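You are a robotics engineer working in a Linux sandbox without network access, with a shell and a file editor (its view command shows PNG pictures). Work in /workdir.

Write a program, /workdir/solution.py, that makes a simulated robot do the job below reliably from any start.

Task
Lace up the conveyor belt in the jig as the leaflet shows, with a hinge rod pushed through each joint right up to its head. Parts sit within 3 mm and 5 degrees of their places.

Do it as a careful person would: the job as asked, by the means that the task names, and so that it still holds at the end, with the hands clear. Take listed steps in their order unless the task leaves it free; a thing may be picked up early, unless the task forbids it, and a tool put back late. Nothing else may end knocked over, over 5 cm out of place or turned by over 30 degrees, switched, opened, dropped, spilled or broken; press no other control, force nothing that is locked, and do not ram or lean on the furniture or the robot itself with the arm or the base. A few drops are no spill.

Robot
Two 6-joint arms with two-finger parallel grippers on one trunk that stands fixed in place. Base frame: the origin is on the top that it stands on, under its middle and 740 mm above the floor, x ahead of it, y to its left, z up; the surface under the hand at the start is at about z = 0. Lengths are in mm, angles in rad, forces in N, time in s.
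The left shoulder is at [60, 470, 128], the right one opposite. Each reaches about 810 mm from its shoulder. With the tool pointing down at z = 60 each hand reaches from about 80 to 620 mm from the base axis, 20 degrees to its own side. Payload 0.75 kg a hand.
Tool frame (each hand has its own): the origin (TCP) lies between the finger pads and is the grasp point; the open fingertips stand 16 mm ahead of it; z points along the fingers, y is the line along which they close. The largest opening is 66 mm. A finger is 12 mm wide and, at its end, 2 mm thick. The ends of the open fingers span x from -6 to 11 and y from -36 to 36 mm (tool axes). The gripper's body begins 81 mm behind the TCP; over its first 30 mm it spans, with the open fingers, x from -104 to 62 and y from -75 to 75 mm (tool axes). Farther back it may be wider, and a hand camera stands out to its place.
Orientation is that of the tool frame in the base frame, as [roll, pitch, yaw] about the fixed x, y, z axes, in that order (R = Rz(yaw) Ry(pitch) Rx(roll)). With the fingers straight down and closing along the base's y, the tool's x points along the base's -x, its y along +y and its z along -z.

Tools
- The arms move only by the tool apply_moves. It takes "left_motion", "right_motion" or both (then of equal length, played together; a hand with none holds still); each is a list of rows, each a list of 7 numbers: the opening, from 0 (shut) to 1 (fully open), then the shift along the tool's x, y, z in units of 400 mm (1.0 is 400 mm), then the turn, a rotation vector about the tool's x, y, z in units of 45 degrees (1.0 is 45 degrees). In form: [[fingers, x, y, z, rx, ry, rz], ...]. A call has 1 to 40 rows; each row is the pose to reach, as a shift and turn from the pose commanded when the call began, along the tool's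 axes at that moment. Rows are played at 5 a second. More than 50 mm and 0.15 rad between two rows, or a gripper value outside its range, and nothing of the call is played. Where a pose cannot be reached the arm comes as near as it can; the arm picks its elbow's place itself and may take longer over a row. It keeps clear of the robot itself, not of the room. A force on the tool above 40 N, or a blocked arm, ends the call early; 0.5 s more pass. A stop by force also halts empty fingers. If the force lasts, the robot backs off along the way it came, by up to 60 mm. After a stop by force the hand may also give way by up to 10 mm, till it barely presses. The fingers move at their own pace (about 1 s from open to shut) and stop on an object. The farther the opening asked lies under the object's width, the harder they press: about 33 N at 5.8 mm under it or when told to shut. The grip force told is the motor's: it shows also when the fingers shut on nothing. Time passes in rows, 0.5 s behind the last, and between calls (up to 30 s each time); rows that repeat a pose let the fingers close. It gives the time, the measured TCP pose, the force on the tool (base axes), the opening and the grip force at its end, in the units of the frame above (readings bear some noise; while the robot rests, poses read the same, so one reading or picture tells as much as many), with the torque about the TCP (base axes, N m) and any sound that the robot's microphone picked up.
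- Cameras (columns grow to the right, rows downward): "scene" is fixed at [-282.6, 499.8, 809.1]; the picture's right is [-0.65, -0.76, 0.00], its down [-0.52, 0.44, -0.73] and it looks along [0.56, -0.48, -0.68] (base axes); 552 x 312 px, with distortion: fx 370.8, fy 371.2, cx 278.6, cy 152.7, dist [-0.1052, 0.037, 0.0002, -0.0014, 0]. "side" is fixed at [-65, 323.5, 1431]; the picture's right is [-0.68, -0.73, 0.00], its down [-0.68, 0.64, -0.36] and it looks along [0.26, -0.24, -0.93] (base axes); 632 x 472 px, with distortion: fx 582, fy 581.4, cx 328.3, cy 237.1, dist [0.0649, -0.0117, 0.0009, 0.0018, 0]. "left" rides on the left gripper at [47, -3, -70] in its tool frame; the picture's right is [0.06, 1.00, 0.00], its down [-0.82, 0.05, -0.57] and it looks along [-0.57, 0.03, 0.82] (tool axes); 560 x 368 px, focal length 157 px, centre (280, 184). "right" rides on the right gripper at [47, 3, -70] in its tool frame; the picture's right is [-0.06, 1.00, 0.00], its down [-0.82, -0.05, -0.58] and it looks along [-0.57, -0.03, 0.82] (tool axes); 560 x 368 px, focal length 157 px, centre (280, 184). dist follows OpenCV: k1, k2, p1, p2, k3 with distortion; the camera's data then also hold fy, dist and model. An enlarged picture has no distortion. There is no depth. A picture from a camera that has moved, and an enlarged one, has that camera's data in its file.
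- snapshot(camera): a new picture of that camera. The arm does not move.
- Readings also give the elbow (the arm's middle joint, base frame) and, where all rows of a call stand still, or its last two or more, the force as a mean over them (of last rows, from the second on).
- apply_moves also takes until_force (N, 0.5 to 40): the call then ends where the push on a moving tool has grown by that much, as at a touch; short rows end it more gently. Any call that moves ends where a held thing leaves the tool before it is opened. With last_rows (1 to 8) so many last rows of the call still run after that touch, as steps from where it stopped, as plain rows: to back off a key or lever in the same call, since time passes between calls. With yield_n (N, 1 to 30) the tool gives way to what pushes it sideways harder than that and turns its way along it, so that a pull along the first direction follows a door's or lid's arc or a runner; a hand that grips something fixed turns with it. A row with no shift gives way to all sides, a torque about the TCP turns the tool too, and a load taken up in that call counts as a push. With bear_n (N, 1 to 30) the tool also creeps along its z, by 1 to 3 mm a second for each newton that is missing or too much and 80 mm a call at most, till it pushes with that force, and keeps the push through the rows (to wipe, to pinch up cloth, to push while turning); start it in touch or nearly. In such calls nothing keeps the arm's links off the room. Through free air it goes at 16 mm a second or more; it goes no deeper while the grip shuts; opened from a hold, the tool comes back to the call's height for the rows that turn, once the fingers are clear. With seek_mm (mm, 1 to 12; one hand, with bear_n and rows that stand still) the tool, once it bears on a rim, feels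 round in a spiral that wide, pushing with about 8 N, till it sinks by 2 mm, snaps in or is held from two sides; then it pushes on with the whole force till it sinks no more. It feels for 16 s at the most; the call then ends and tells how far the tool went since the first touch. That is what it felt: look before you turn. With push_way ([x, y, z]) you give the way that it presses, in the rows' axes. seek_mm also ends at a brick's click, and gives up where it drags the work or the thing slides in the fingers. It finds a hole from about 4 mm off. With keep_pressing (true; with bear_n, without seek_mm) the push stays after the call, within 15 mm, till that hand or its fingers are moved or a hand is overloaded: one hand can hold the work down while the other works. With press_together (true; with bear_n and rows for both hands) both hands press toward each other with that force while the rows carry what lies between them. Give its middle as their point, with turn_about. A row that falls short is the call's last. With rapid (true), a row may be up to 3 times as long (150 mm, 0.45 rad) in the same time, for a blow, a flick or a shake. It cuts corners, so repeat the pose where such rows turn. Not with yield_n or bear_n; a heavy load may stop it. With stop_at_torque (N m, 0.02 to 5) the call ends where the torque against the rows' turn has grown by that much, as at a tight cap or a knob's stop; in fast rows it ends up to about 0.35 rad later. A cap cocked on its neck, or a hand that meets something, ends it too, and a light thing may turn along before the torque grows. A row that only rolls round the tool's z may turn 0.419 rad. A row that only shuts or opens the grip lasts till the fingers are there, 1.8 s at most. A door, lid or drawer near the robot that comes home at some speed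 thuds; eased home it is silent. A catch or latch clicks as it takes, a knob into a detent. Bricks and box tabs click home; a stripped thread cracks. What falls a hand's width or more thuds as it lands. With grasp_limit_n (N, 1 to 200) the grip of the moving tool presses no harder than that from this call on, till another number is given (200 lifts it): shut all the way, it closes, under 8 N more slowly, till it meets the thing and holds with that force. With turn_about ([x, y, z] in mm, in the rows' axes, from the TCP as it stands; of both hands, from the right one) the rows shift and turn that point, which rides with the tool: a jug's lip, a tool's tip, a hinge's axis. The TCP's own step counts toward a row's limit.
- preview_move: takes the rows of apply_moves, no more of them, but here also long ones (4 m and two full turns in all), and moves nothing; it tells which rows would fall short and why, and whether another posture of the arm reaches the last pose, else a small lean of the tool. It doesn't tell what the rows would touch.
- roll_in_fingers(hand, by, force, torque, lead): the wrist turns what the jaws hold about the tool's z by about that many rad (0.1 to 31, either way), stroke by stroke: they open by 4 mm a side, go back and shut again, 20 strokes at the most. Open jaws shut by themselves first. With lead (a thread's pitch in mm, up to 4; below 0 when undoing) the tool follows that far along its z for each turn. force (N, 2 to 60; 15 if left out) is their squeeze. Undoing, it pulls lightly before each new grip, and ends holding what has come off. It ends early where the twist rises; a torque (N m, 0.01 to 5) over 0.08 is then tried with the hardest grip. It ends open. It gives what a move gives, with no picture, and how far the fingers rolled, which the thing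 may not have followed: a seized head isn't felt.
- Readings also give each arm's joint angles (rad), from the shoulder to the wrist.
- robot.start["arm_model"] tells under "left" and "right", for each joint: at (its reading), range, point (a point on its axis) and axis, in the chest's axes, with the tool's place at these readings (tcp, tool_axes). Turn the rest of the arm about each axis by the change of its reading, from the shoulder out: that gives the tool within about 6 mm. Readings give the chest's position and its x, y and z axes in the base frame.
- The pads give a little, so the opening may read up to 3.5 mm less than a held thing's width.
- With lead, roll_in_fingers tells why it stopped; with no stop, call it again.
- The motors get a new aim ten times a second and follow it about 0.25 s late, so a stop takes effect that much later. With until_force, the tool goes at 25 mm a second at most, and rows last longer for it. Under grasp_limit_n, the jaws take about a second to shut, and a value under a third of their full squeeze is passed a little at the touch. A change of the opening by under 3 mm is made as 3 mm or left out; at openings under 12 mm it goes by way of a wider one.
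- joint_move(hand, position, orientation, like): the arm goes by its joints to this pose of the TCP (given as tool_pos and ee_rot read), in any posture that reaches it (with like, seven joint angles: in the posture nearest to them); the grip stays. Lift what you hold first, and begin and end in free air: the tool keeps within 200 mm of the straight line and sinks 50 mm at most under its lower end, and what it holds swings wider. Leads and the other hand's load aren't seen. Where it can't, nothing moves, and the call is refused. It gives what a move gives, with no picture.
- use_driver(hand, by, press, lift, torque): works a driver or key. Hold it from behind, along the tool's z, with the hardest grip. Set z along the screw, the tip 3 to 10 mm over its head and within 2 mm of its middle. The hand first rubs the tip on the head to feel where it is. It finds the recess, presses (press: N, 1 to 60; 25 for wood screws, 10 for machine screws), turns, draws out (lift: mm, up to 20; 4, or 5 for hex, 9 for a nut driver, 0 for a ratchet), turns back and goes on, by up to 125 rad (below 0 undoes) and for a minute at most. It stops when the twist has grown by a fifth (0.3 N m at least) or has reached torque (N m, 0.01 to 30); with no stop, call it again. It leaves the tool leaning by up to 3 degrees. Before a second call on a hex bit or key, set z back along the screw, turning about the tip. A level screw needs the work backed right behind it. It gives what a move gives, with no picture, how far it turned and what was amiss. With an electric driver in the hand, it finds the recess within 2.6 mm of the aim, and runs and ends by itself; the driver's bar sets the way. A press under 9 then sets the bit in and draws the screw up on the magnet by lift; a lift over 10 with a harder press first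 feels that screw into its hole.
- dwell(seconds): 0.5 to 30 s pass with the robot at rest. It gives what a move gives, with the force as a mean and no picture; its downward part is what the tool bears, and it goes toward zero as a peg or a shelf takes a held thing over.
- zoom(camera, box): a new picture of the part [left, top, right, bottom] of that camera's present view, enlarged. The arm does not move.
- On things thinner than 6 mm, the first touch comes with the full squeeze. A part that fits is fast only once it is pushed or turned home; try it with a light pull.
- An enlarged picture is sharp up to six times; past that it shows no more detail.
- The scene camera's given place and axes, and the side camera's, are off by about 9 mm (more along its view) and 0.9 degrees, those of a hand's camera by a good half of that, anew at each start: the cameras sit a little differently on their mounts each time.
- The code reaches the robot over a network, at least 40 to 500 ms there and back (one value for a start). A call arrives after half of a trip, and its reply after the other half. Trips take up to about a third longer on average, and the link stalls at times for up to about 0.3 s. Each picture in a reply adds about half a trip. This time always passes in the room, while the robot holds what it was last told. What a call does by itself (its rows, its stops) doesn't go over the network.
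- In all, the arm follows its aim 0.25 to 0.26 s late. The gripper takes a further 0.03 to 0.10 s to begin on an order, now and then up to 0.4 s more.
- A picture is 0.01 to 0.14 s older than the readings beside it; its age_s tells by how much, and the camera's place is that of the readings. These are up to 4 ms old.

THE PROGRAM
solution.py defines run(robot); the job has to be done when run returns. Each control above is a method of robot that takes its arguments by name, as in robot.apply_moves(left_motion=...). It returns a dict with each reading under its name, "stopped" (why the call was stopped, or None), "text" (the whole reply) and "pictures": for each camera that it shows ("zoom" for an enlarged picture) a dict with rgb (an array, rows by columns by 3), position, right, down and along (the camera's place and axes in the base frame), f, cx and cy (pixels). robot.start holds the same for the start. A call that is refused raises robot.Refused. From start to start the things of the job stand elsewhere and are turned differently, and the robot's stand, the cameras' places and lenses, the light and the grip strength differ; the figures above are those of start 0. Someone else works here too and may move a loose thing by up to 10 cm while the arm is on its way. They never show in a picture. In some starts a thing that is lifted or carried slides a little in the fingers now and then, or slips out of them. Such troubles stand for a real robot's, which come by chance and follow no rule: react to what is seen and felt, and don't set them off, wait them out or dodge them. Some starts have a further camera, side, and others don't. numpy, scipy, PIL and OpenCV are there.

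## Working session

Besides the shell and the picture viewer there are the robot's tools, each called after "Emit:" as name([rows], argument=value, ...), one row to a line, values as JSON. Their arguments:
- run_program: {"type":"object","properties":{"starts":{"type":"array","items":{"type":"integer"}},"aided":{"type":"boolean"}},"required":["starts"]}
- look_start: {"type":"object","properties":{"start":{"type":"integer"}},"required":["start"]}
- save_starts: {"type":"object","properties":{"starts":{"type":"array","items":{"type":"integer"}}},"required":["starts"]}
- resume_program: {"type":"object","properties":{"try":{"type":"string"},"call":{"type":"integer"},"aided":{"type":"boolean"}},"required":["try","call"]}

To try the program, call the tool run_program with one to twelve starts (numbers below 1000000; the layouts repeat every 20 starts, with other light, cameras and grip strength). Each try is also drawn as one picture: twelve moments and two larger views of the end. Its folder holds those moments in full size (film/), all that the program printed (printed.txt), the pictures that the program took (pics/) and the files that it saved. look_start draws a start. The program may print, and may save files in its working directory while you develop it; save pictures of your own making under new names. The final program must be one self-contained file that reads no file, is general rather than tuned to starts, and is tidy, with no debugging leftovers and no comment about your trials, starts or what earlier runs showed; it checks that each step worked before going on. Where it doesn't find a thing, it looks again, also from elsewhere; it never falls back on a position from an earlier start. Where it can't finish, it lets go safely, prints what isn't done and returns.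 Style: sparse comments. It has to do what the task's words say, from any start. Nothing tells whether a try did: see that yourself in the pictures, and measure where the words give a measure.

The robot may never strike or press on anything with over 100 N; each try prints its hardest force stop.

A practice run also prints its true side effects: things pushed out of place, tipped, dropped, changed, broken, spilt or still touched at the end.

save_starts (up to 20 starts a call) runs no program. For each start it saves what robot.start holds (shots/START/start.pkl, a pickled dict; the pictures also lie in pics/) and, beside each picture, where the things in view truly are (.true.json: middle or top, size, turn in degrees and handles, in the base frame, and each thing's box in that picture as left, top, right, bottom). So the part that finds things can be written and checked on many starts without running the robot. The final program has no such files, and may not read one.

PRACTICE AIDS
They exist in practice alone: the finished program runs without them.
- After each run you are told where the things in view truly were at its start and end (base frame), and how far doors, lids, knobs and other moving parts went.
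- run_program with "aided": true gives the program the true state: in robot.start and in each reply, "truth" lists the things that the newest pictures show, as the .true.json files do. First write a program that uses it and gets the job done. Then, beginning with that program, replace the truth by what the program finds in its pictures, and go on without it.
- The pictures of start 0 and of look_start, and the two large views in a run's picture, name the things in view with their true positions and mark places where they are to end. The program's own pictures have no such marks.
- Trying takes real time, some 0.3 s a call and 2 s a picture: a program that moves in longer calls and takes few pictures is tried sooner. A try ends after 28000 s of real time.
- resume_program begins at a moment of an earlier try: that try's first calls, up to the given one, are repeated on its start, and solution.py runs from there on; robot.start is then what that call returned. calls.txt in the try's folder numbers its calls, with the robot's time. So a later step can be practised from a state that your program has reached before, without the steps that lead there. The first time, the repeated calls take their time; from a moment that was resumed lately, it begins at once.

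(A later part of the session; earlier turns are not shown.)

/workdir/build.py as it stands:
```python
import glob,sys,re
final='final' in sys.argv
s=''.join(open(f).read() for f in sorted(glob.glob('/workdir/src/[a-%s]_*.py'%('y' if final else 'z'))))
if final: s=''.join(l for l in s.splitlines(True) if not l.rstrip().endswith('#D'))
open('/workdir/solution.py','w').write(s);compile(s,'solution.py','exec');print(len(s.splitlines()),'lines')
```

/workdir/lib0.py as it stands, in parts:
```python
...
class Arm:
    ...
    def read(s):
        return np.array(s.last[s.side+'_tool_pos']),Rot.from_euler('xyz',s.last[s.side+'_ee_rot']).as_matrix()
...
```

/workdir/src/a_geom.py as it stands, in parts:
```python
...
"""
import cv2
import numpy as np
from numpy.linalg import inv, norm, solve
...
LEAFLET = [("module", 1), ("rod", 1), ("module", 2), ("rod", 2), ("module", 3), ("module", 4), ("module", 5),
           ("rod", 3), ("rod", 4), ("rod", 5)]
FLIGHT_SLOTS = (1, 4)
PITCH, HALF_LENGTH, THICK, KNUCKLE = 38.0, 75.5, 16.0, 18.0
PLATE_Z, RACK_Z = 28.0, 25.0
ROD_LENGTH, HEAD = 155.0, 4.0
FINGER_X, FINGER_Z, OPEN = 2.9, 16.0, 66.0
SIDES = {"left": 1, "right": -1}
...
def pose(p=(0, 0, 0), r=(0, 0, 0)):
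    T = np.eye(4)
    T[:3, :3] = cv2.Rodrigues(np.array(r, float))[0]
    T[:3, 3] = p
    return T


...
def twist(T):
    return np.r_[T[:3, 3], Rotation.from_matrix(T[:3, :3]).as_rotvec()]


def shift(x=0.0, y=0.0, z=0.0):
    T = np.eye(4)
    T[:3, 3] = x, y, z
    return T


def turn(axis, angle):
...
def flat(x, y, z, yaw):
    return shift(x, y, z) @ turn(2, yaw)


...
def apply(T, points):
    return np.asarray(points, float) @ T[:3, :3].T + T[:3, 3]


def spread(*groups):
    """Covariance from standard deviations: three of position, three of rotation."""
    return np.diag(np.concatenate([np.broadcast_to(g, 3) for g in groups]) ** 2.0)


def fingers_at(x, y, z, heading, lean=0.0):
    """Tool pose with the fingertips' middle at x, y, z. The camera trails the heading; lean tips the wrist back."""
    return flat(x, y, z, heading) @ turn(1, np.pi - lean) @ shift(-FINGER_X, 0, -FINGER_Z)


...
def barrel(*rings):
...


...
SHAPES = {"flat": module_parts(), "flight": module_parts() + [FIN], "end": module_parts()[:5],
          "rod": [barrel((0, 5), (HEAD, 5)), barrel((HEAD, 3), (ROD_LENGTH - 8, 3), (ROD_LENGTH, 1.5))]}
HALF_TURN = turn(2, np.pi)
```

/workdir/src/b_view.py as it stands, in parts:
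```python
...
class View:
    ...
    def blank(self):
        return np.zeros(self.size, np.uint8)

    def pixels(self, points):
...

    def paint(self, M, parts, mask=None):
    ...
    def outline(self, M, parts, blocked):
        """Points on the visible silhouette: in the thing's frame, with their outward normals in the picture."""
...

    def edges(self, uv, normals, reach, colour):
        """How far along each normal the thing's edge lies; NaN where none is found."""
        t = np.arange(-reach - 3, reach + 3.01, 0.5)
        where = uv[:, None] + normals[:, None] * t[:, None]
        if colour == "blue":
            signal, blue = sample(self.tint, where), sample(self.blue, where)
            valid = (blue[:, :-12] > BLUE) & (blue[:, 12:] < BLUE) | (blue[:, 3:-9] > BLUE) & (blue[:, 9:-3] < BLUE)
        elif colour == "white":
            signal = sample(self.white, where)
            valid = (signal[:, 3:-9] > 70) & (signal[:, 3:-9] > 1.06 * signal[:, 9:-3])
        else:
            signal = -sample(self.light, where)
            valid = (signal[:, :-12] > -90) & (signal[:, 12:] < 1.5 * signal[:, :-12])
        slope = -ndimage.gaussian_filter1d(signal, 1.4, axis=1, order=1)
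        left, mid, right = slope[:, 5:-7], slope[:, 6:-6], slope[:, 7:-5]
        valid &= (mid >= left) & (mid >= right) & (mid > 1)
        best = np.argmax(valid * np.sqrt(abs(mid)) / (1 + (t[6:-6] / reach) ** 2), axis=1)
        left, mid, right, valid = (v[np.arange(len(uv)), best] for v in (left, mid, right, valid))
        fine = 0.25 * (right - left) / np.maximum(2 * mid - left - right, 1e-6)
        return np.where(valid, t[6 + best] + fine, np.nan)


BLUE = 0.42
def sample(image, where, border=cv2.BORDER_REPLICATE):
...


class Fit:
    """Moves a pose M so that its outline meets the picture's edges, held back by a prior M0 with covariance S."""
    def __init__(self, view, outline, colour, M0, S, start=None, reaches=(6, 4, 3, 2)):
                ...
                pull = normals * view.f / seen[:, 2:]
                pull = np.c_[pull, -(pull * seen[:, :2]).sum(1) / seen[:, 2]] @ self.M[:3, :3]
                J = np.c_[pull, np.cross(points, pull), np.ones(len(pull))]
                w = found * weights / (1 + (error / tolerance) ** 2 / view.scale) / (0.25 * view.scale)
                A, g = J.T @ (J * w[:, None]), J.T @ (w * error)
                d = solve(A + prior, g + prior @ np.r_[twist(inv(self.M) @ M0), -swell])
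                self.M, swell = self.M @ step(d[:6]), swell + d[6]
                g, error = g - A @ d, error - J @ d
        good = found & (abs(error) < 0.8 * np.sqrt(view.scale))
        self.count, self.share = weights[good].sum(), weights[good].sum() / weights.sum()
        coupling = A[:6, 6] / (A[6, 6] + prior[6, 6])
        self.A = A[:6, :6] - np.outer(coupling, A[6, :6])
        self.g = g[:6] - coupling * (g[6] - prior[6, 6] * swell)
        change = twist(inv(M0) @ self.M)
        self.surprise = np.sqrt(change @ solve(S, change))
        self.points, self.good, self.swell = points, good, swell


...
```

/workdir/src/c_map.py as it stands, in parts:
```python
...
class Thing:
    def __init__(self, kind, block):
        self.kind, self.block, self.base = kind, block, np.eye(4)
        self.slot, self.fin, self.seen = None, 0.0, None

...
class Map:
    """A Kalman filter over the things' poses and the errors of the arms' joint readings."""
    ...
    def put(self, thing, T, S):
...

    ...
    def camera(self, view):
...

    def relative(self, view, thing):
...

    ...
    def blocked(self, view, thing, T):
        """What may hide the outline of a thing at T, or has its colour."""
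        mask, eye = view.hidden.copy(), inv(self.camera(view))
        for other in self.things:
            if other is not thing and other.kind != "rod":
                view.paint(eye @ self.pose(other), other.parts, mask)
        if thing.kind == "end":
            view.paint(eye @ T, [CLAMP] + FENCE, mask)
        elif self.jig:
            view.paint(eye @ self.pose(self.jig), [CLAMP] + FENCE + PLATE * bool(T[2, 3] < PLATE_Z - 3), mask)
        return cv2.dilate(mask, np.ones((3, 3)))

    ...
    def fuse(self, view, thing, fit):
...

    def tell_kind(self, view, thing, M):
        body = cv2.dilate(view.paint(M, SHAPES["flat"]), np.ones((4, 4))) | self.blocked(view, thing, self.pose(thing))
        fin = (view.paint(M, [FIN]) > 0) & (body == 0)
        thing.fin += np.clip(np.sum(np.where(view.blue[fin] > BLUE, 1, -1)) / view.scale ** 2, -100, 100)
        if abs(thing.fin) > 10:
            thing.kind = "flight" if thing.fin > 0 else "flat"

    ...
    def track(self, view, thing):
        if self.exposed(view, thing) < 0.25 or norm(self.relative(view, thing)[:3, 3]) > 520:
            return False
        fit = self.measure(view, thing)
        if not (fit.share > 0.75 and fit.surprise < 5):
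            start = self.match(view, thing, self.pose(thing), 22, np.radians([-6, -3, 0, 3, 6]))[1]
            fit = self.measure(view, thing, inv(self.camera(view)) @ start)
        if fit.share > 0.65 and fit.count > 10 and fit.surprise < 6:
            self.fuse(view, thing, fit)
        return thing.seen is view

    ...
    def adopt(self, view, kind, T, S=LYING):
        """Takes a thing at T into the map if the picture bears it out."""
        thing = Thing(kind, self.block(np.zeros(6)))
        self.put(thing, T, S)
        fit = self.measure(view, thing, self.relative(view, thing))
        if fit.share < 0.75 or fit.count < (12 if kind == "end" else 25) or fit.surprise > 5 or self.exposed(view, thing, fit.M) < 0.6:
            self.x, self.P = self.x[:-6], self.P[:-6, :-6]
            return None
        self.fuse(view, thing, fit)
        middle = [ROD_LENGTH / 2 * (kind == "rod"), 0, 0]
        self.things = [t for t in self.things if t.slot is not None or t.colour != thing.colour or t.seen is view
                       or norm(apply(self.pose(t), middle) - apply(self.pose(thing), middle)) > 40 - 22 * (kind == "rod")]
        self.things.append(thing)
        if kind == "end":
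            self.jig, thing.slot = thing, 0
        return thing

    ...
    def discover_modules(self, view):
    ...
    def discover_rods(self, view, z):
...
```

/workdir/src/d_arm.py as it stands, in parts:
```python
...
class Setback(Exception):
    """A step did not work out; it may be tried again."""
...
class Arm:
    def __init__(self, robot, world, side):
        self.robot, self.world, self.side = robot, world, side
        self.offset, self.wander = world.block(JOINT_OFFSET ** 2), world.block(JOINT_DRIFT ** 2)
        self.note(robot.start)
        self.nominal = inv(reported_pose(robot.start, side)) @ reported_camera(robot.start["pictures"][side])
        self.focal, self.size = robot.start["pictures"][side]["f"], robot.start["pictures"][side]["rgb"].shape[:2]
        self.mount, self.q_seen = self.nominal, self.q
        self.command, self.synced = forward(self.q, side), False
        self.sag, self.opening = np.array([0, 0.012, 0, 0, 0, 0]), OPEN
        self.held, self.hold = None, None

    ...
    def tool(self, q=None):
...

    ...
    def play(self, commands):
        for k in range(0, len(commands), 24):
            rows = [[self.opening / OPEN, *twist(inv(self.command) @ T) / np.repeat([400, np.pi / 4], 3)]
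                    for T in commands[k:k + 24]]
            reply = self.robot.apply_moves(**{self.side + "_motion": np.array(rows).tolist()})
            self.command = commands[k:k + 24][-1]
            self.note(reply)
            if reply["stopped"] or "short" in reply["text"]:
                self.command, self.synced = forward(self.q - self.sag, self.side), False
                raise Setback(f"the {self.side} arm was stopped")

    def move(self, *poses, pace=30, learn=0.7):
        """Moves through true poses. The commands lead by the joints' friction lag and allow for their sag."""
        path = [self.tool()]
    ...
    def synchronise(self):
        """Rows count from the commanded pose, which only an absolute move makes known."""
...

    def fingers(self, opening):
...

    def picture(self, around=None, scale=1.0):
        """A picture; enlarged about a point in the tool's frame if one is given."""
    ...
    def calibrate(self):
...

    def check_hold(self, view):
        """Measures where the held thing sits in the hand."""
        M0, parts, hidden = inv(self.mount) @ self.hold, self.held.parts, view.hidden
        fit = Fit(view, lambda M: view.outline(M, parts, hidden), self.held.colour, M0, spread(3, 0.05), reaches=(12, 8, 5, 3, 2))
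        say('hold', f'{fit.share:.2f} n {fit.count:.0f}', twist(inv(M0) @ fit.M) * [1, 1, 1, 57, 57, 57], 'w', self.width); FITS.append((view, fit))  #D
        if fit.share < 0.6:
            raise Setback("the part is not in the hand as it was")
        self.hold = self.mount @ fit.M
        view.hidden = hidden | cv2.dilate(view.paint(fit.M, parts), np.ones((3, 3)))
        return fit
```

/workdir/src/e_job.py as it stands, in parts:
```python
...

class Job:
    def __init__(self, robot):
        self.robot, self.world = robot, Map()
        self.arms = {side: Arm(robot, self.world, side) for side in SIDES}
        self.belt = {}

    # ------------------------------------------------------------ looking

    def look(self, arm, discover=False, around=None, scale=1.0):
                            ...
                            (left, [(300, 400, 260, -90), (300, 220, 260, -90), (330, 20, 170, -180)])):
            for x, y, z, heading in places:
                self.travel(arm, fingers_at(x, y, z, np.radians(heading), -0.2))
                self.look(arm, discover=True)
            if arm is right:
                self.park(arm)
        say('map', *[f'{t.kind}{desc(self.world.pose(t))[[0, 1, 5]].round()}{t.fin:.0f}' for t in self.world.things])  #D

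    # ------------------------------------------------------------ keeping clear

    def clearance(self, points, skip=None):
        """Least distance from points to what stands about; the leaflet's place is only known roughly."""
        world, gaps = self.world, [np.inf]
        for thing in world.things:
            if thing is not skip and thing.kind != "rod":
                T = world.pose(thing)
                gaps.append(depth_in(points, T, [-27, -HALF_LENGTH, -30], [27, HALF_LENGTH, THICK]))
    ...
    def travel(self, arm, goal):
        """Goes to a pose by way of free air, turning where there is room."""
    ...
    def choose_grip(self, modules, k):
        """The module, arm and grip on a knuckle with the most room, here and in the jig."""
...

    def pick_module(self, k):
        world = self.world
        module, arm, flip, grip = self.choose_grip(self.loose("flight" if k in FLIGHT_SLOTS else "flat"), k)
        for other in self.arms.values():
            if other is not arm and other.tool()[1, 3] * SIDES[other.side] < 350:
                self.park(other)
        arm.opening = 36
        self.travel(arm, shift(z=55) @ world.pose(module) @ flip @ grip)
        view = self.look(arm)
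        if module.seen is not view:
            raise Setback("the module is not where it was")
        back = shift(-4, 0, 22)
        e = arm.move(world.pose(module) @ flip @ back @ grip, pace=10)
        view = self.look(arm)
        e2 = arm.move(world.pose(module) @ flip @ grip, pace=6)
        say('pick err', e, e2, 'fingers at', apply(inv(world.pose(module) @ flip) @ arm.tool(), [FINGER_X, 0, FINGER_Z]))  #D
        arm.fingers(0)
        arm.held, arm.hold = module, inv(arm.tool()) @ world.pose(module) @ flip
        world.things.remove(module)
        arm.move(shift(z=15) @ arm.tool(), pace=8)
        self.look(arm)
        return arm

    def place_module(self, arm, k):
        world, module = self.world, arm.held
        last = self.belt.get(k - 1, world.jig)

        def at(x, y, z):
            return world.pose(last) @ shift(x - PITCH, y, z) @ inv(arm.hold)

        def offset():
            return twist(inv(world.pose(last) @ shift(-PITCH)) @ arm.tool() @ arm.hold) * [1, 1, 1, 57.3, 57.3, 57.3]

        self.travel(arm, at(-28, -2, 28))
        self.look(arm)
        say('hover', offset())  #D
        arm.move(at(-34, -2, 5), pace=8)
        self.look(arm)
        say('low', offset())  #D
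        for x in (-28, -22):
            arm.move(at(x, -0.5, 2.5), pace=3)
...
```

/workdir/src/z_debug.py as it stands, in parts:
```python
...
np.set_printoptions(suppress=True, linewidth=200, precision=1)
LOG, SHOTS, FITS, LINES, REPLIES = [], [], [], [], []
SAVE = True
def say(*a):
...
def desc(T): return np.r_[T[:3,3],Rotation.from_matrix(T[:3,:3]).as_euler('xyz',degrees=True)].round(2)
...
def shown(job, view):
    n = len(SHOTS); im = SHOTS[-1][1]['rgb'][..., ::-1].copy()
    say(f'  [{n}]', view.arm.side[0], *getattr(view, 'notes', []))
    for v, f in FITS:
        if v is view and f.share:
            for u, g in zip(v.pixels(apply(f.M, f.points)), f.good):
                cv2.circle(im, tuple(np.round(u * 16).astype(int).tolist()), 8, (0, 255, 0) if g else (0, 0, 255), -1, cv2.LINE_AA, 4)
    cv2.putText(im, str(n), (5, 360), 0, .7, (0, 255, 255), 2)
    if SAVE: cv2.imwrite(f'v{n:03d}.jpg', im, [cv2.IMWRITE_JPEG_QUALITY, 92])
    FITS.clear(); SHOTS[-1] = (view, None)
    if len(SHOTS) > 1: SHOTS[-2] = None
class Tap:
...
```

View /workdir/pics/m1.png

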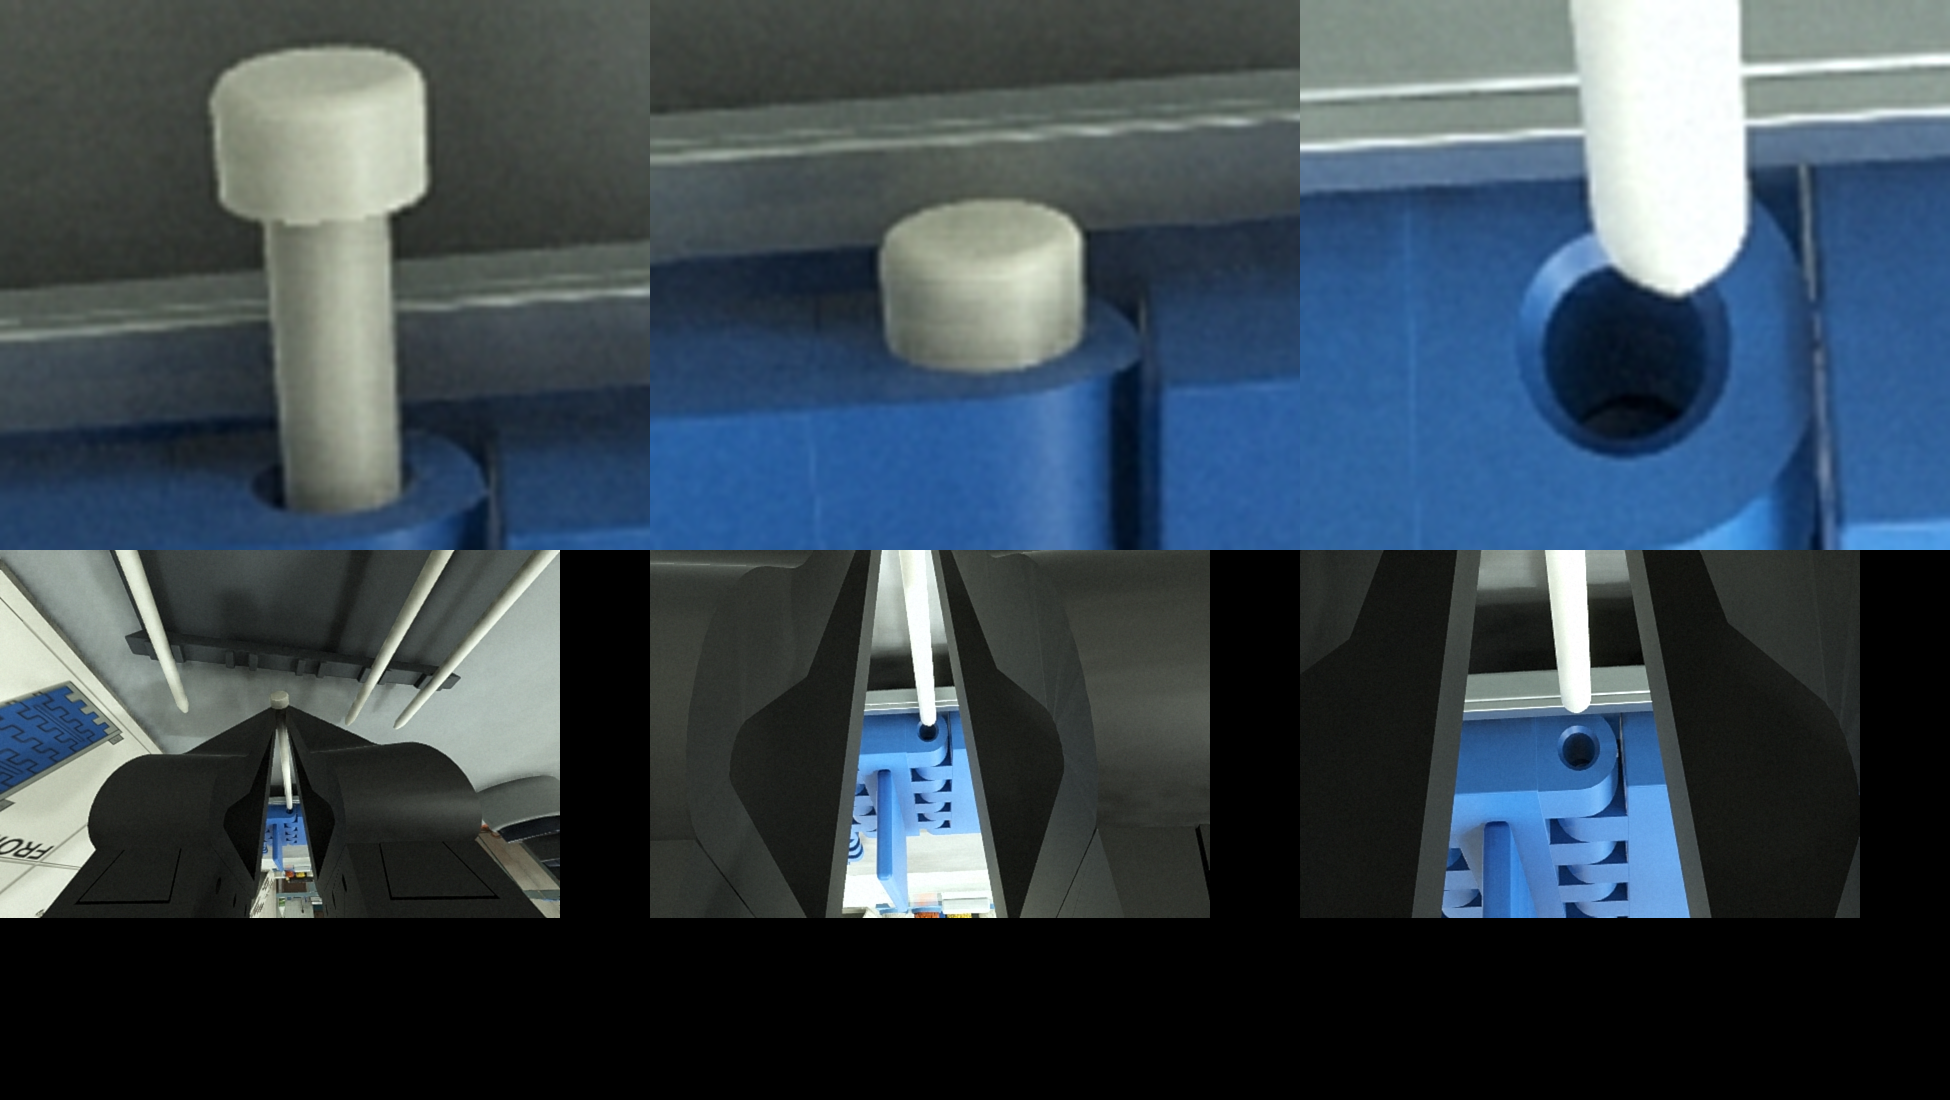

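```bash
cd /workdir && export OPENBLAS_NUM_THREADS=1 && python - <<'E'
p='src/a_geom.py';s=open(p).read()
s=s.replace("ROD_LENGTH, HEAD = 155.0, 4.0","ROD_LENGTH, HEAD = 155.0, 5.0")
s=s.replace('''"rod": [barrel((0, 5), (HEAD, 5)), barrel((HEAD, 3), (ROD_LENGTH - 8, 3), (ROD_LENGTH, 1.5))]}
HALF_TURN = turn(2, np.pi)''','''"rod": [barrel((0, 4.3), (0.7, 5), (HEAD, 5)), barrel((HEAD, 3), (ROD_LENGTH - 7, 3), (ROD_LENGTH, 1))]}
HALF_TURN = turn(2, np.pi)
BORE = flat(-PITCH / 2, -HALF_LENGTH, THICK / 2, np.pi / 2)  # the mouth of a module's free hinge, with x along it''')
s=s.replace("import cv2\nimport numpy","from types import SimpleNamespace\n\nimport cv2\nimport numpy")
open(p,'w').write(s)

p='src/b_view.py';s=open(p).read()
s=s.replace('''    def edges(self, uv, normals, reach, colour):''','''    def best_of(self, candidates, outline, colour, depth):
        """Which of many poses has the most contrast across the outline."""
        points, normals, weights = outline
        uv = self.pixels(points @ candidates[:, :3, :3].transpose(0, 2, 1) + candidates[:, None, :3, 3])
        image, full = (self.blue, 0.4) if colour == "blue" else (np.log(self.white + 10), 0.25)
        contrast = np.clip((sample(image, uv - depth * normals) - sample(image, uv + depth * normals)) / full, -1, 1)
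        shown = sample(1 - self.hidden.astype(np.float32), uv + depth * normals, cv2.BORDER_CONSTANT)
        return np.argmax((contrast * shown) @ weights)

    def mouth(self, M):
        """Where a dark hole lies in the blue face through the origin of M, as y and z; or None."""
        y, z = np.mgrid[-72:73, -72:73] / 4
        where = self.pixels(apply(M, np.dstack([0 * y, y, z])))
        shown = sample(1 - self.hidden.astype(np.float32), where, cv2.BORDER_CONSTANT)
        radius, shade = np.hypot(y, z)[42:-42, 42:-42], np.log(sample(self.light, where) + 10)

        def mean(image, low, high):
            kernel = ((radius >= low) & (radius < high)).astype(np.float32)
            total, count = (cv2.matchTemplate(v, kernel, cv2.TM_CCORR) for v in (image * shown, shown))
            return np.where(count > 0.5 * kernel.sum(), total / (count + 1e-6), np.nan)

        depth = np.nan_to_num(mean(shade, 3.8, 6.5) - mean(shade, 0, 3.5)) * (mean(sample(self.blue, where), 3.8, 7) > BLUE)
        i, j = np.unravel_index(depth.argmax(), depth.shape)
        say('mouth', f'{depth.max():.2f}', y[i + 30, 0], z[0, j + 30])  #D
        return (y[i + 30, 0], z[0, j + 30]) if depth.max() > 0.25 else None

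    def edges(self, uv, normals, reach, colour):''')
s=s.replace('''        good = found & (abs(error) < 0.8 * np.sqrt(view.scale))
        self.count, self.share = weights[good].sum(), weights[good].sum() / weights.sum()
''','''        good = found & (abs(error) < 0.8 * np.sqrt(view.scale))
        shadow = (sample(view.light, uv[None] - 2 * normals)[0] < 35) & ~good & (colour == "blue")
        self.count = weights[good].sum()
        self.share = self.count / (weights.sum() - 0.7 * weights[shadow].sum())
''')
open(p,'w').write(s)

p='src/c_map.py';s=open(p).read()
s=s.replace('''    def tell_kind(self, view, thing, M):''','''    def sight_bore(self, view, module):
        """Takes the mouth of a module's bore as a measurement across the line of sight."""
        M = self.relative(view, module)
        found = view.mouth(M @ BORE)
        if found is None:
            return False
        M = M @ BORE @ shift(0, *found) @ inv(BORE)
        across = np.linalg.svd([inv(M)[:3, 3] - BORE[:3, 3]])[2][1:]
        J = np.c_[across, np.cross(BORE[:3, 3], across)] / 0.3
        view.floor = spread(0.1, 0.001)
        self.fuse(view, module, SimpleNamespace(M=M, A=J.T @ J, g=np.zeros(6)))
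        MARKS.append(view.pixels(apply(M @ BORE, barrel((0, 3.6)))))  #D
        return True

    def protrusion(self, view, module):
        """How far the head of the rod in a module's bore stands off; None if no head shows there."""
        M, head = self.relative(view, module) @ BORE @ shift(-HEAD), SHAPES["rod"][:1]
        gaps = np.arange(-3, 60, 0.5)
        candidates = np.array([M @ shift(-gap) for gap in gaps])
        start = candidates[view.best_of(candidates, view.outline(M @ shift(-15), head, view.blank()), "white", 3)]
        fit = Fit(view, lambda M: view.outline(M, head, view.hidden), "white", start, spread((2, 1, 0.3), 0.01))
        FITS.append((view, fit)); say('head', f'{fit.share:.2f} n {fit.count:.0f}', twist(inv(M) @ fit.M)[:3])  #D
        return -(inv(M) @ fit.M)[0, 3] if fit.share > 0.5 else None

    def tell_kind(self, view, thing, M):''')
s=s.replace('''        mask, eye = view.hidden.copy(), inv(self.camera(view))
        for other in self.things:
            if other is not thing and other.kind != "rod":
                view.paint(eye @ self.pose(other), other.parts, mask)
''','''        mask, eye = view.hidden.copy(), inv(self.camera(view))
        for other in self.things:
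            if other is not thing and other.kind != "rod":
                view.paint(eye @ self.pose(other), other.parts, mask)
            if other.pinned:
                view.paint(eye @ self.pose(other) @ BORE, [barrel((-HEAD - 1, 5.5), (0, 5.5))], mask)
''')
s=s.replace("self.slot, self.fin, self.seen = None, 0.0, None","self.slot, self.fin, self.seen, self.pinned = None, 0.0, None, False")
s=s.replace('''        if not (fit.share > 0.75 and fit.surprise < 5):''','''        if fit.share and not (fit.share > 0.75 and fit.surprise < 5):''')
s=s.replace("if fit.share > 0.65 and fit.count > 10 and","if fit.share > 0.62 and fit.count > 10 and")
s=s.replace('''fit.count < (12 if kind == "end" else 25)''','''fit.count < (12 if kind == "end" else 20)''')
open(p,'w').write(s)

p='src/d_arm.py';s=open(p).read()
s=s[:s.index("    def check_hold(self, view):")]+'''    def grasp(self, thing, T, low, high):
        """Shuts the fingers on a thing that lies at T; they centre it."""
        self.fingers(0)
        say('width', self.width)  #D
        if not low < self.width < high:
            raise Setback("the fingers did not close on the part")
        self.held, self.hold, self.origin, self.gripped = thing, inv(self.tool()) @ T, T, self.width
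        self.hold[1, 3] -= apply(self.hold, apply(inv(self.hold), [FINGER_X, 0, 12]) * [1, 0, 1])[1] * (thing.kind == "rod")
        self.world.things.remove(thing)

    def check_hold(self, view):
        """Measures where the held thing sits in the hand."""
        M0, parts, hidden = inv(self.mount) @ self.hold, self.held.parts, view.hidden
        if self.held.kind == "rod":
            S, reaches = spread((3, 1, 1.5), (0.001, 0.04, 0.012)), (10, 8, 5, 3, 2)
        else:
            S, reaches = spread(3, 0.05), (12, 8, 5, 3, 2)
        fit = Fit(view, lambda M: view.outline(M, parts, hidden), self.held.colour, M0, S, reaches=reaches)
        if fit.share: say('hold', f'{fit.share:.2f} n {fit.count:.0f}', twist(inv(M0) @ fit.M) * [1, 1, 1, 57, 57, 57], 'w', self.width, 'tip', fit.good[fit.points[:, 0] > 148].astype(int) if self.held.kind == 'rod' else ''); FITS.append((view, fit))  #D
        if fit.share < (0.3 if self.held.kind == "rod" else 0.6):
            raise Setback("the part is not in the hand as it was")
        self.hold = self.mount @ fit.M
        return fit

    def mask_held(self, view):
        view.hidden = view.hidden | cv2.dilate(view.paint(inv(self.mount) @ self.hold, self.held.parts), np.ones((3, 3)))
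'''
s=s.replace('''                raise Setback(f"the {self.side} arm was stopped")
''','''                raise Setback(f"the {self.side} arm was stopped")
            if self.held and self.opening == 0 and self.width < 0.5 * self.gripped:
                raise Setback("the part slipped out of the hand")
''')
s=s.replace("self.held, self.hold = None, None","self.held = self.hold = self.origin = self.gripped = None")
open(p,'w').write(s)

p='src/e_job.py';s=open(p).read()
head=s[:s.index("class Job:")]
clear=s[s.index("    # ------------------------------------------------------------ keeping clear"):s.index("    def pick_module(self, k):")]
s=head+'''VIEWPOINTS = {"right": [(320, -400, 260, 90), (320, -210, 240, 90), (250, -330, 230, 130), (400, -300, 230, 50),
                        (330, -120, 200, 90), (200, -250, 240, 90), (400, -450, 220, 90)],
              "left": [(300, 400, 260, -90), (300, 220, 260, -90), (330, 20, 170, -180), (420, 300, 230, 0),
                       (230, 250, 230, -170), (440, 250, 220, -90), (170, 170, 240, -90), (330, 480, 230, -40)]}
ROD_GRIP = fingers_at(15.5, 0, -4, 0, 0.17)
OVER_JOINT = fingers_at(25, 0, 58, 0, 0.05)


class Job:
    def __init__(self, robot):
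        self.robot, self.world = robot, Map()
        self.arms = {side: Arm(robot, self.world, side) for side in SIDES}
        self.belt, self.threaded = {}, set()

    # ------------------------------------------------------------ looking

    def look(self, arm, discover=False, around=None, scale=1.0, hold=True):
        view, world = arm.picture(around, scale), self.world
        if arm.held:
            view.hold = hold and arm.check_hold(view)
            arm.mask_held(view)
        for thing in sorted(world.things, key=lambda t: norm(world.relative(view, t)[:3, 3])):
            world.track(view, thing)
        if discover:
            world.discover_modules(view)
            if arm.side == "right":
                world.discover_rods(view, RACK_Z)
        shown(self, view)  #D
        return view

    def loose(self, *kinds):
        return [t for t in self.world.things if t.kind in kinds and t.slot is None]

    def member(self, k):
        return self.belt[k] if k else self.world.jig

    def slot(self, k):
        return self.world.pose(self.world.jig) @ shift(-PITCH * k)

    def bore(self, k):
        return self.world.pose(self.member(k - 1)) @ BORE

    def park(self, arm):
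        s = SIDES[arm.side]
        if arm.tool()[1, 3] * s < 370 or arm.tool()[2, 3] < 200:
            self.travel(arm, fingers_at(300, 400 * s, 260, -s * np.pi / 2, -0.17))

    def use(self, side):
        for arm in self.arms.values():
            if arm.side != side:
                self.park(arm)
        return self.arms[side]

    def search(self, side, enough, at_least=0):
        """Looks from one place after another until enough has been found."""
        for n, (x, y, z, heading) in enumerate(VIEWPOINTS[side]):
            if n >= at_least and enough():
                return True
            arm = self.use(side)
            arm.opening = OPEN
            self.travel(arm, fingers_at(x, y, z, np.radians(heading), -0.2))
            self.look(arm, discover=True)
        return enough()

    def survey(self):
        for arm in self.arms.values():
            arm.synchronise()
            arm.calibrate()
        self.search("right", lambda: len(self.loose("rod")) >= 5, 2)
        self.search("left", lambda: self.world.jig and len(self.loose("flat")) >= 3 and len(self.loose("flight")) >= 2, 3)
        say('map', *[f'{t.kind}{desc(self.world.pose(t))[[0, 1, 5]].round()}{t.fin:.0f}' for t in self.world.things])  #D
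        if not self.world.jig:
            raise Setback("the jig was not found")

'''+clear+'''    def pick_module(self, k):
        world, kind = self.world, "flight" if k in FLIGHT_SLOTS else "flat"
        if not any(self.search(side, lambda: self.loose(kind)) for side in ("left", "right")):
            raise Setback(f"no {kind} module was found")
        module, arm, flip, grip = self.choose_grip(self.loose(kind), k)
        self.use(arm.side).opening = 36
        self.travel(arm, shift(z=55) @ world.pose(module) @ flip @ grip)
        self.confirm(arm, module, kind)
        arm.move(world.pose(module) @ flip @ shift(-4, 0, 22) @ grip, pace=10)
        self.confirm(arm, module, kind)
        e = arm.move(world.pose(module) @ flip @ grip, pace=6)
        say('pick err', e)  #D
        arm.grasp(module, world.pose(module) @ flip, 14, 20)
        arm.move(shift(z=15) @ arm.tool(), pace=8)
        self.look(arm)
        return arm

    def confirm(self, arm, thing, kind):
        view = self.look(arm, discover=kind != "rod")
        if thing.seen is not view:
            self.world.things = [t for t in self.world.things if t is not thing and (t.kind != "rod" or kind != "rod" or t.seen is view)]
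            raise Setback("the part is no longer where it was")
        if thing.kind != kind:
            raise Setback("the module is of the other kind")

    def place_module(self, arm, k):
        world, module, last = self.world, arm.held, self.member(k - 1)

        def at(x, y, z):
            return world.pose(last) @ shift(x - PITCH, y, z) @ inv(arm.hold)

        def offset():
            return twist(inv(world.pose(last) @ shift(-PITCH)) @ arm.tool() @ arm.hold) * [1, 1, 1, 57.3, 57.3, 57.3]

        self.use(arm.side)
        self.travel(arm, at(-28, -2, 28))
        self.look(arm)
        say('hover', offset())  #D
        arm.move(at(-34, -2, 5), pace=8)
        self.look(arm)
        for x in (-28, -22):
            arm.move(at(x, -0.5, 2.5), pace=3)
        if self.look(arm) is not last.seen:
            raise Setback("the end of the belt cannot be made out")
        say('seen', offset())  #D
        for x, z in ((-18, 0.5), (-12, 0), (-5, 0), (3, 0)):
            arm.move(at(x, 0, z), pace=3, learn=0.5 if x < -15 else 0)
            say('slide', offset())  #D
            if offset()[0] < min(x, 0) - 7:
                arm.move(at(-30, 0, 1), pace=5, learn=0)
                raise Setback("the knuckles did not mesh")
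        T = arm.tool() @ arm.hold
        arm.fingers(30)
        arm.held, module.slot, self.belt[k] = None, k, module
        world.put(module, world.pose(last) @ shift(-PITCH), spread((3, 2, 0.3), (0.004, 0.004, 0.02)))
        world.things.append(module)
        arm.move(shift(-3, 0, 20) @ arm.tool(), shift(-5, 0, 70) @ arm.tool(), pace=10, learn=0.3)
        self.look(arm)
        say('placed', module.seen is SHOTS[-1][0], desc(inv(self.slot(k)) @ world.pose(module)))  #D

    def add_module(self, k):
        arm = next((arm for arm in self.arms.values() if arm.held), None) or self.pick_module(k)
        self.place_module(arm, k)

    # ------------------------------------------------------------ rods

    def pick_rod(self, arm, k):
        world = self.world
        if not self.search("right", lambda: self.loose("rod")):
            raise Setback("no rod was found")
        rod = min(self.loose("rod"), key=lambda t: abs(apply(inv(self.bore(k)) @ world.pose(t), [ROD_LENGTH, 0, 0])[1]))
        arm.opening = 34
        self.travel(arm, shift(z=70) @ world.pose(rod) @ ROD_GRIP)
        self.confirm(arm, rod, "rod")
        arm.move(shift(z=22) @ world.pose(rod) @ ROD_GRIP, pace=10)
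        self.confirm(arm, rod, "rod")
        arm.move(shift(z=8) @ world.pose(rod) @ ROD_GRIP, pace=5)
        e = arm.move(world.pose(rod) @ ROD_GRIP, pace=4)
        say('rod pick err', e)  #D
        self.confirm(arm, rod, "rod")
        arm.grasp(rod, world.pose(rod), 2, 7)
        arm.move(shift(z=30) @ arm.tool(), pace=8)

    def thread_rod(self, arm, k):
        world, module = self.world, self.member(k - 1)

        def at(x, y, z):
            return self.bore(k) @ shift(x - ROD_LENGTH, y, z) @ inv(arm.hold)

        def offset():
            return twist(inv(self.bore(k)) @ arm.tool() @ arm.hold @ shift(ROD_LENGTH)) * [1, 1, 1, 57.3, 57.3, 57.3]

        def aim(hold=True):
            return self.look(arm, around=apply(arm.hold, [55, 0, 0]), scale=2.5, hold=hold)

        self.travel(arm, self.bore(k) @ OVER_JOINT)
        self.look(arm, hold=False)
        arm.move(at(-10, 0, 60), at(-10, 0, 22), pace=20)
        aim()
        say('tip', offset())  #D
        arm.move(at(-42, 0, 12), at(-30, 0, 5), pace=6)
        view = aim(hold=False)
        if not world.sight_bore(view, module):
            raise Setback("the bore cannot be made out")
        shown(self, view); say('bore', offset())  #D
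        for x, z in ((-22, 2), (-15, 0.5), (-9, 0)):
            arm.move(at(x, 0, z), pace=3)
            say('run', offset())  #D
        view = aim()
        world.sight_bore(view, module)
        shown(self, view); say('aimed', offset())  #D
        for x in (-3, 6, 16, 40, 80, 120):
            arm.move(at(x, 0, 0), pace=3 if x < 20 else 6, learn=0.7 if x < 0 else 0.2)
            say('in', x, offset(), REPLIES[-1][2]['right_ft_force'])  #D
            if offset()[0] < x - 7:
                arm.move(at(-25, 0, 0), pace=6, learn=0)
                raise Setback("the rod did not go in")
        arm.fingers(26)
        arm.held = None
        self.threaded.add(k)
        arm.move(shift(z=25) @ arm.tool(), pace=8)

    def seat_rod(self, arm, k):
        module = self.member(k - 1)

        def behind(gap, z=0.0):
            return self.bore(k) @ fingers_at(-HEAD - 5 - gap, 0, z - 2, 0, 0.17)

        for press in (5, 10, 16, None):
            arm.opening = 0
            arm.move(shift(z=35) @ arm.tool(), self.bore(k) @ OVER_JOINT, pace=20)
            view = self.look(arm, around=apply(inv(arm.tool()) @ self.bore(k), [0, 0, 0]), scale=2.2)
            gap = self.world.protrusion(view, module)
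            shown(self, view); say('gap', gap, module.seen is view)  #D
            if gap is not None and gap < 1.2 and press != 5:
                module.pinned = True
                return
            if press is None:
                raise Setback("the rod is not in up to its head")
            gap = 30 if gap is None else gap
            arm.move(behind(gap + 22, 25), behind(gap + 22, 3), pace=12)
            for back in (gap + 13, gap + 5, 3, -press):
                e = arm.move(behind(back), pace=4, learn=0.7 if back > gap + 3 else 0.2 * (back > 0))
                say('push', round(back), e, REPLIES[-1][2]['right_ft_force'])  #D
            arm.move(behind(10), pace=5, learn=0)

    def add_rod(self, k):
        arm = self.use("right")
        if k not in self.threaded:
            if not arm.held:
                self.pick_rod(arm, k)
            self.thread_rod(arm, k)
        self.seat_rod(arm, k)

    # ------------------------------------------------------------ the whole

    def recover(self):
        for arm in self.arms.values():
            arm.synchronise()
            if arm.held and arm.width < 0.5 * arm.gripped:
                arm.held = None
            if not arm.held and arm.opening < 20:
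                arm.fingers(34)
            if arm.tool()[2, 3] < 110:
                arm.move(shift(z=45) @ arm.tool(), pace=10)

    def attempt(self, action, *args):
        for _ in range(4):
            try:
                action(*args)
                return True
            except Setback as trouble:
                print(f"{action.__name__}{args}: {trouble}")
                say('SETBACK', action.__name__, args, trouble)  #D
                self.recover()
        return False


def run(robot):
    job = Job(robot)
    todo = list(LEAFLET)
    if job.attempt(job.survey):
        while todo and job.attempt(job.add_module if todo[0][0] == "module" else job.add_rod, todo[0][1]):
            todo.pop(0)
    for arm in job.arms.values():
        job.park(arm)
    print("Not done: " + ", ".join(f"{what} {k}" for what, k in todo) if todo else "The belt is laced.")
'''
open(p,'w').write(s)

p='src/z_debug.py';s=open(p).read()
s=s.replace("LOG, SHOTS, FITS, LINES, REPLIES = [], [], [], [], []","LOG, SHOTS, FITS, LINES, REPLIES, MARKS = [], [], [], [], [], []")
s=s.replace('''    n = len(SHOTS); im = SHOTS[-1][1]['rgb'][..., ::-1].copy()
    say(f'  [{n}]', view.arm.side[0], *getattr(view, 'notes', []))
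''','''    n = len(SHOTS); im = SHOTS[-1][1]['rgb'][..., ::-1].copy()
    if not hasattr(view, 'told'): say(f'  [{n}] call {len(REPLIES) - 1}', view.arm.side[0], *[x for x in getattr(view, 'notes', []) if '0.00/0' not in x])
    view.told = True
    for m in MARKS: cv2.polylines(im, [np.round(m * 16).astype(np.int32)], True, (0, 255, 255), 1, cv2.LINE_AA, 4)
    MARKS.clear()
''')
s=s.replace('''    FITS.clear(); SHOTS[-1] = (view, None)
''','''    FITS[:] = [x for x in FITS if x[0] is view]
''')
open(p,'w').write(s)
E
python build.py
```

```text
1181 lines
```

Emit:
run_program(starts=[1,2])

```text
start 1: the program ran to its end; ended at 545 s after 341 calls; force stops 0; side effects: none; picture: runs/015_start1/film.png
truly, at the start (base frame, mm): flight module middle [295.0, 432.0, 26.0], turned -147.0 degrees; hinge rod middle [256.0, -262.0, 25.0], turned -11.0 degrees; flat belt module middle [175.0, 269.0, 8.0], turned 101.0 degrees; hinge rod middle [292.0, -269.0, 25.0], turned 169.0 degrees; flat belt module middle [267.0, 202.0, 8.0], turned -97.0 degrees; hinge rod middle [326.0, -275.0, 25.0], turned 169.0 degrees; flight module middle [450.0, 296.0, 26.0], turned 87.0 degrees; hinge rod middle [361.0, -282.0, 25.0], turned 169.0 degrees; flat belt module middle [357.0, 231.0, 8.0], turned -90.0 degrees; hinge rod middle [395.0, -288.0, 25.0], turned 169.0 degrees; rod rack middle [326.0, -276.0, 13.0], turned -101.0 degrees; probe chart middle [584.0, -855.0, 133.0], turned -90.0 degrees; leaflet middle [568.0, -78.0, 133.0], turned -92.0 degrees
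truly, at the end (base frame, mm): flight module middle [368.0, 5.0, 54.0], turned 90.0 degrees; hinge rod middle [274.0, 2.0, 35.0], turned 0.0 degrees; flat belt module middle [330.0, 6.0, 36.0], turned 90.0 degrees; hinge rod middle [311.0, 3.0, 35.0], turned 180.0 degrees; flat belt module middle [292.0, 6.0, 36.0], turned -90.0 degrees; hinge rod middle [349.0, 2.0, 35.0], turned -180.0 degrees; flight module middle [254.0, 6.0, 54.0], turned 89.0 degrees; hinge rod middle [386.0, 2.0, 36.0], turned -180.0 degrees; flat belt module middle [216.0, 6.0, 36.0], turned -90.0 degrees; hinge rod middle [236.0, 3.0, 35.0], turned 180.0 degrees; rod rack middle [322.0, -276.0, 13.0], turned -101.0 degrees
add_module(2,): the part is no longer where it was
add_rod(3,): the rod did not go in
The belt is laced.

start 2: the program ran to its end; ended at 659 s after 346 calls; force stops 0; side effects: none; picture: runs/015_start2/film.png
truly, at the start (base frame, mm): flight module middle [332.0, 437.0, 26.0], turned 32.0 degrees; hinge rod middle [264.0, -263.0, 25.0], turned -11.0 degrees; flat belt module middle [108.0, 170.0, 8.0], turned 134.0 degrees; hinge rod middle [299.0, -270.0, 25.0], turned 169.0 degrees; flat belt module middle [273.0, 232.0, 8.0], turned -76.0 degrees; hinge rod middle [334.0, -277.0, 25.0], turned 169.0 degrees; flight module middle [500.0, 220.0, 26.0], turned -92.0 degrees; hinge rod middle [368.0, -284.0, 25.0], turned 169.0 degrees; flat belt module middle [393.0, 234.0, 8.0], turned -65.0 degrees; hinge rod middle [402.0, -290.0, 25.0], turned 169.0 degrees; rod rack middle [333.0, -277.0, 13.0], turned -101.0 degrees; family tray lid middle [355.0, 795.0, 14.0], turned 0.0 degrees
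truly, at the end (base frame, mm): flight module middle [418.0, 6.0, 54.0], turned -90.0 degrees; hinge rod middle [285.0, 3.0, 35.0], turned 0.0 degrees; flat belt module middle [380.0, 6.0, 36.0], turned -90.0 degrees; hinge rod middle [323.0, 3.0, 35.0], turned 180.0 degrees; flat belt module middle [342.0, 6.0, 36.0], turned -90.0 degrees; hinge rod middle [361.0, 3.0, 35.0], turned 180.0 degrees; flight module middle [305.0, 6.0, 54.0], turned -90.0 degrees; hinge rod middle [399.0, 3.0, 35.0], turned 180.0 degrees; flat belt module middle [266.0, 5.0, 36.0], turned -90.0 degrees; hinge rod middle [436.0, 2.0, 36.0], turned 180.0 degrees; rod rack middle [327.0, -278.0, 13.0], turned -101.0 degrees
add_module(1,): the knuckles did not mesh
add_module(1,): the knuckles did not mesh
The belt is laced.
```

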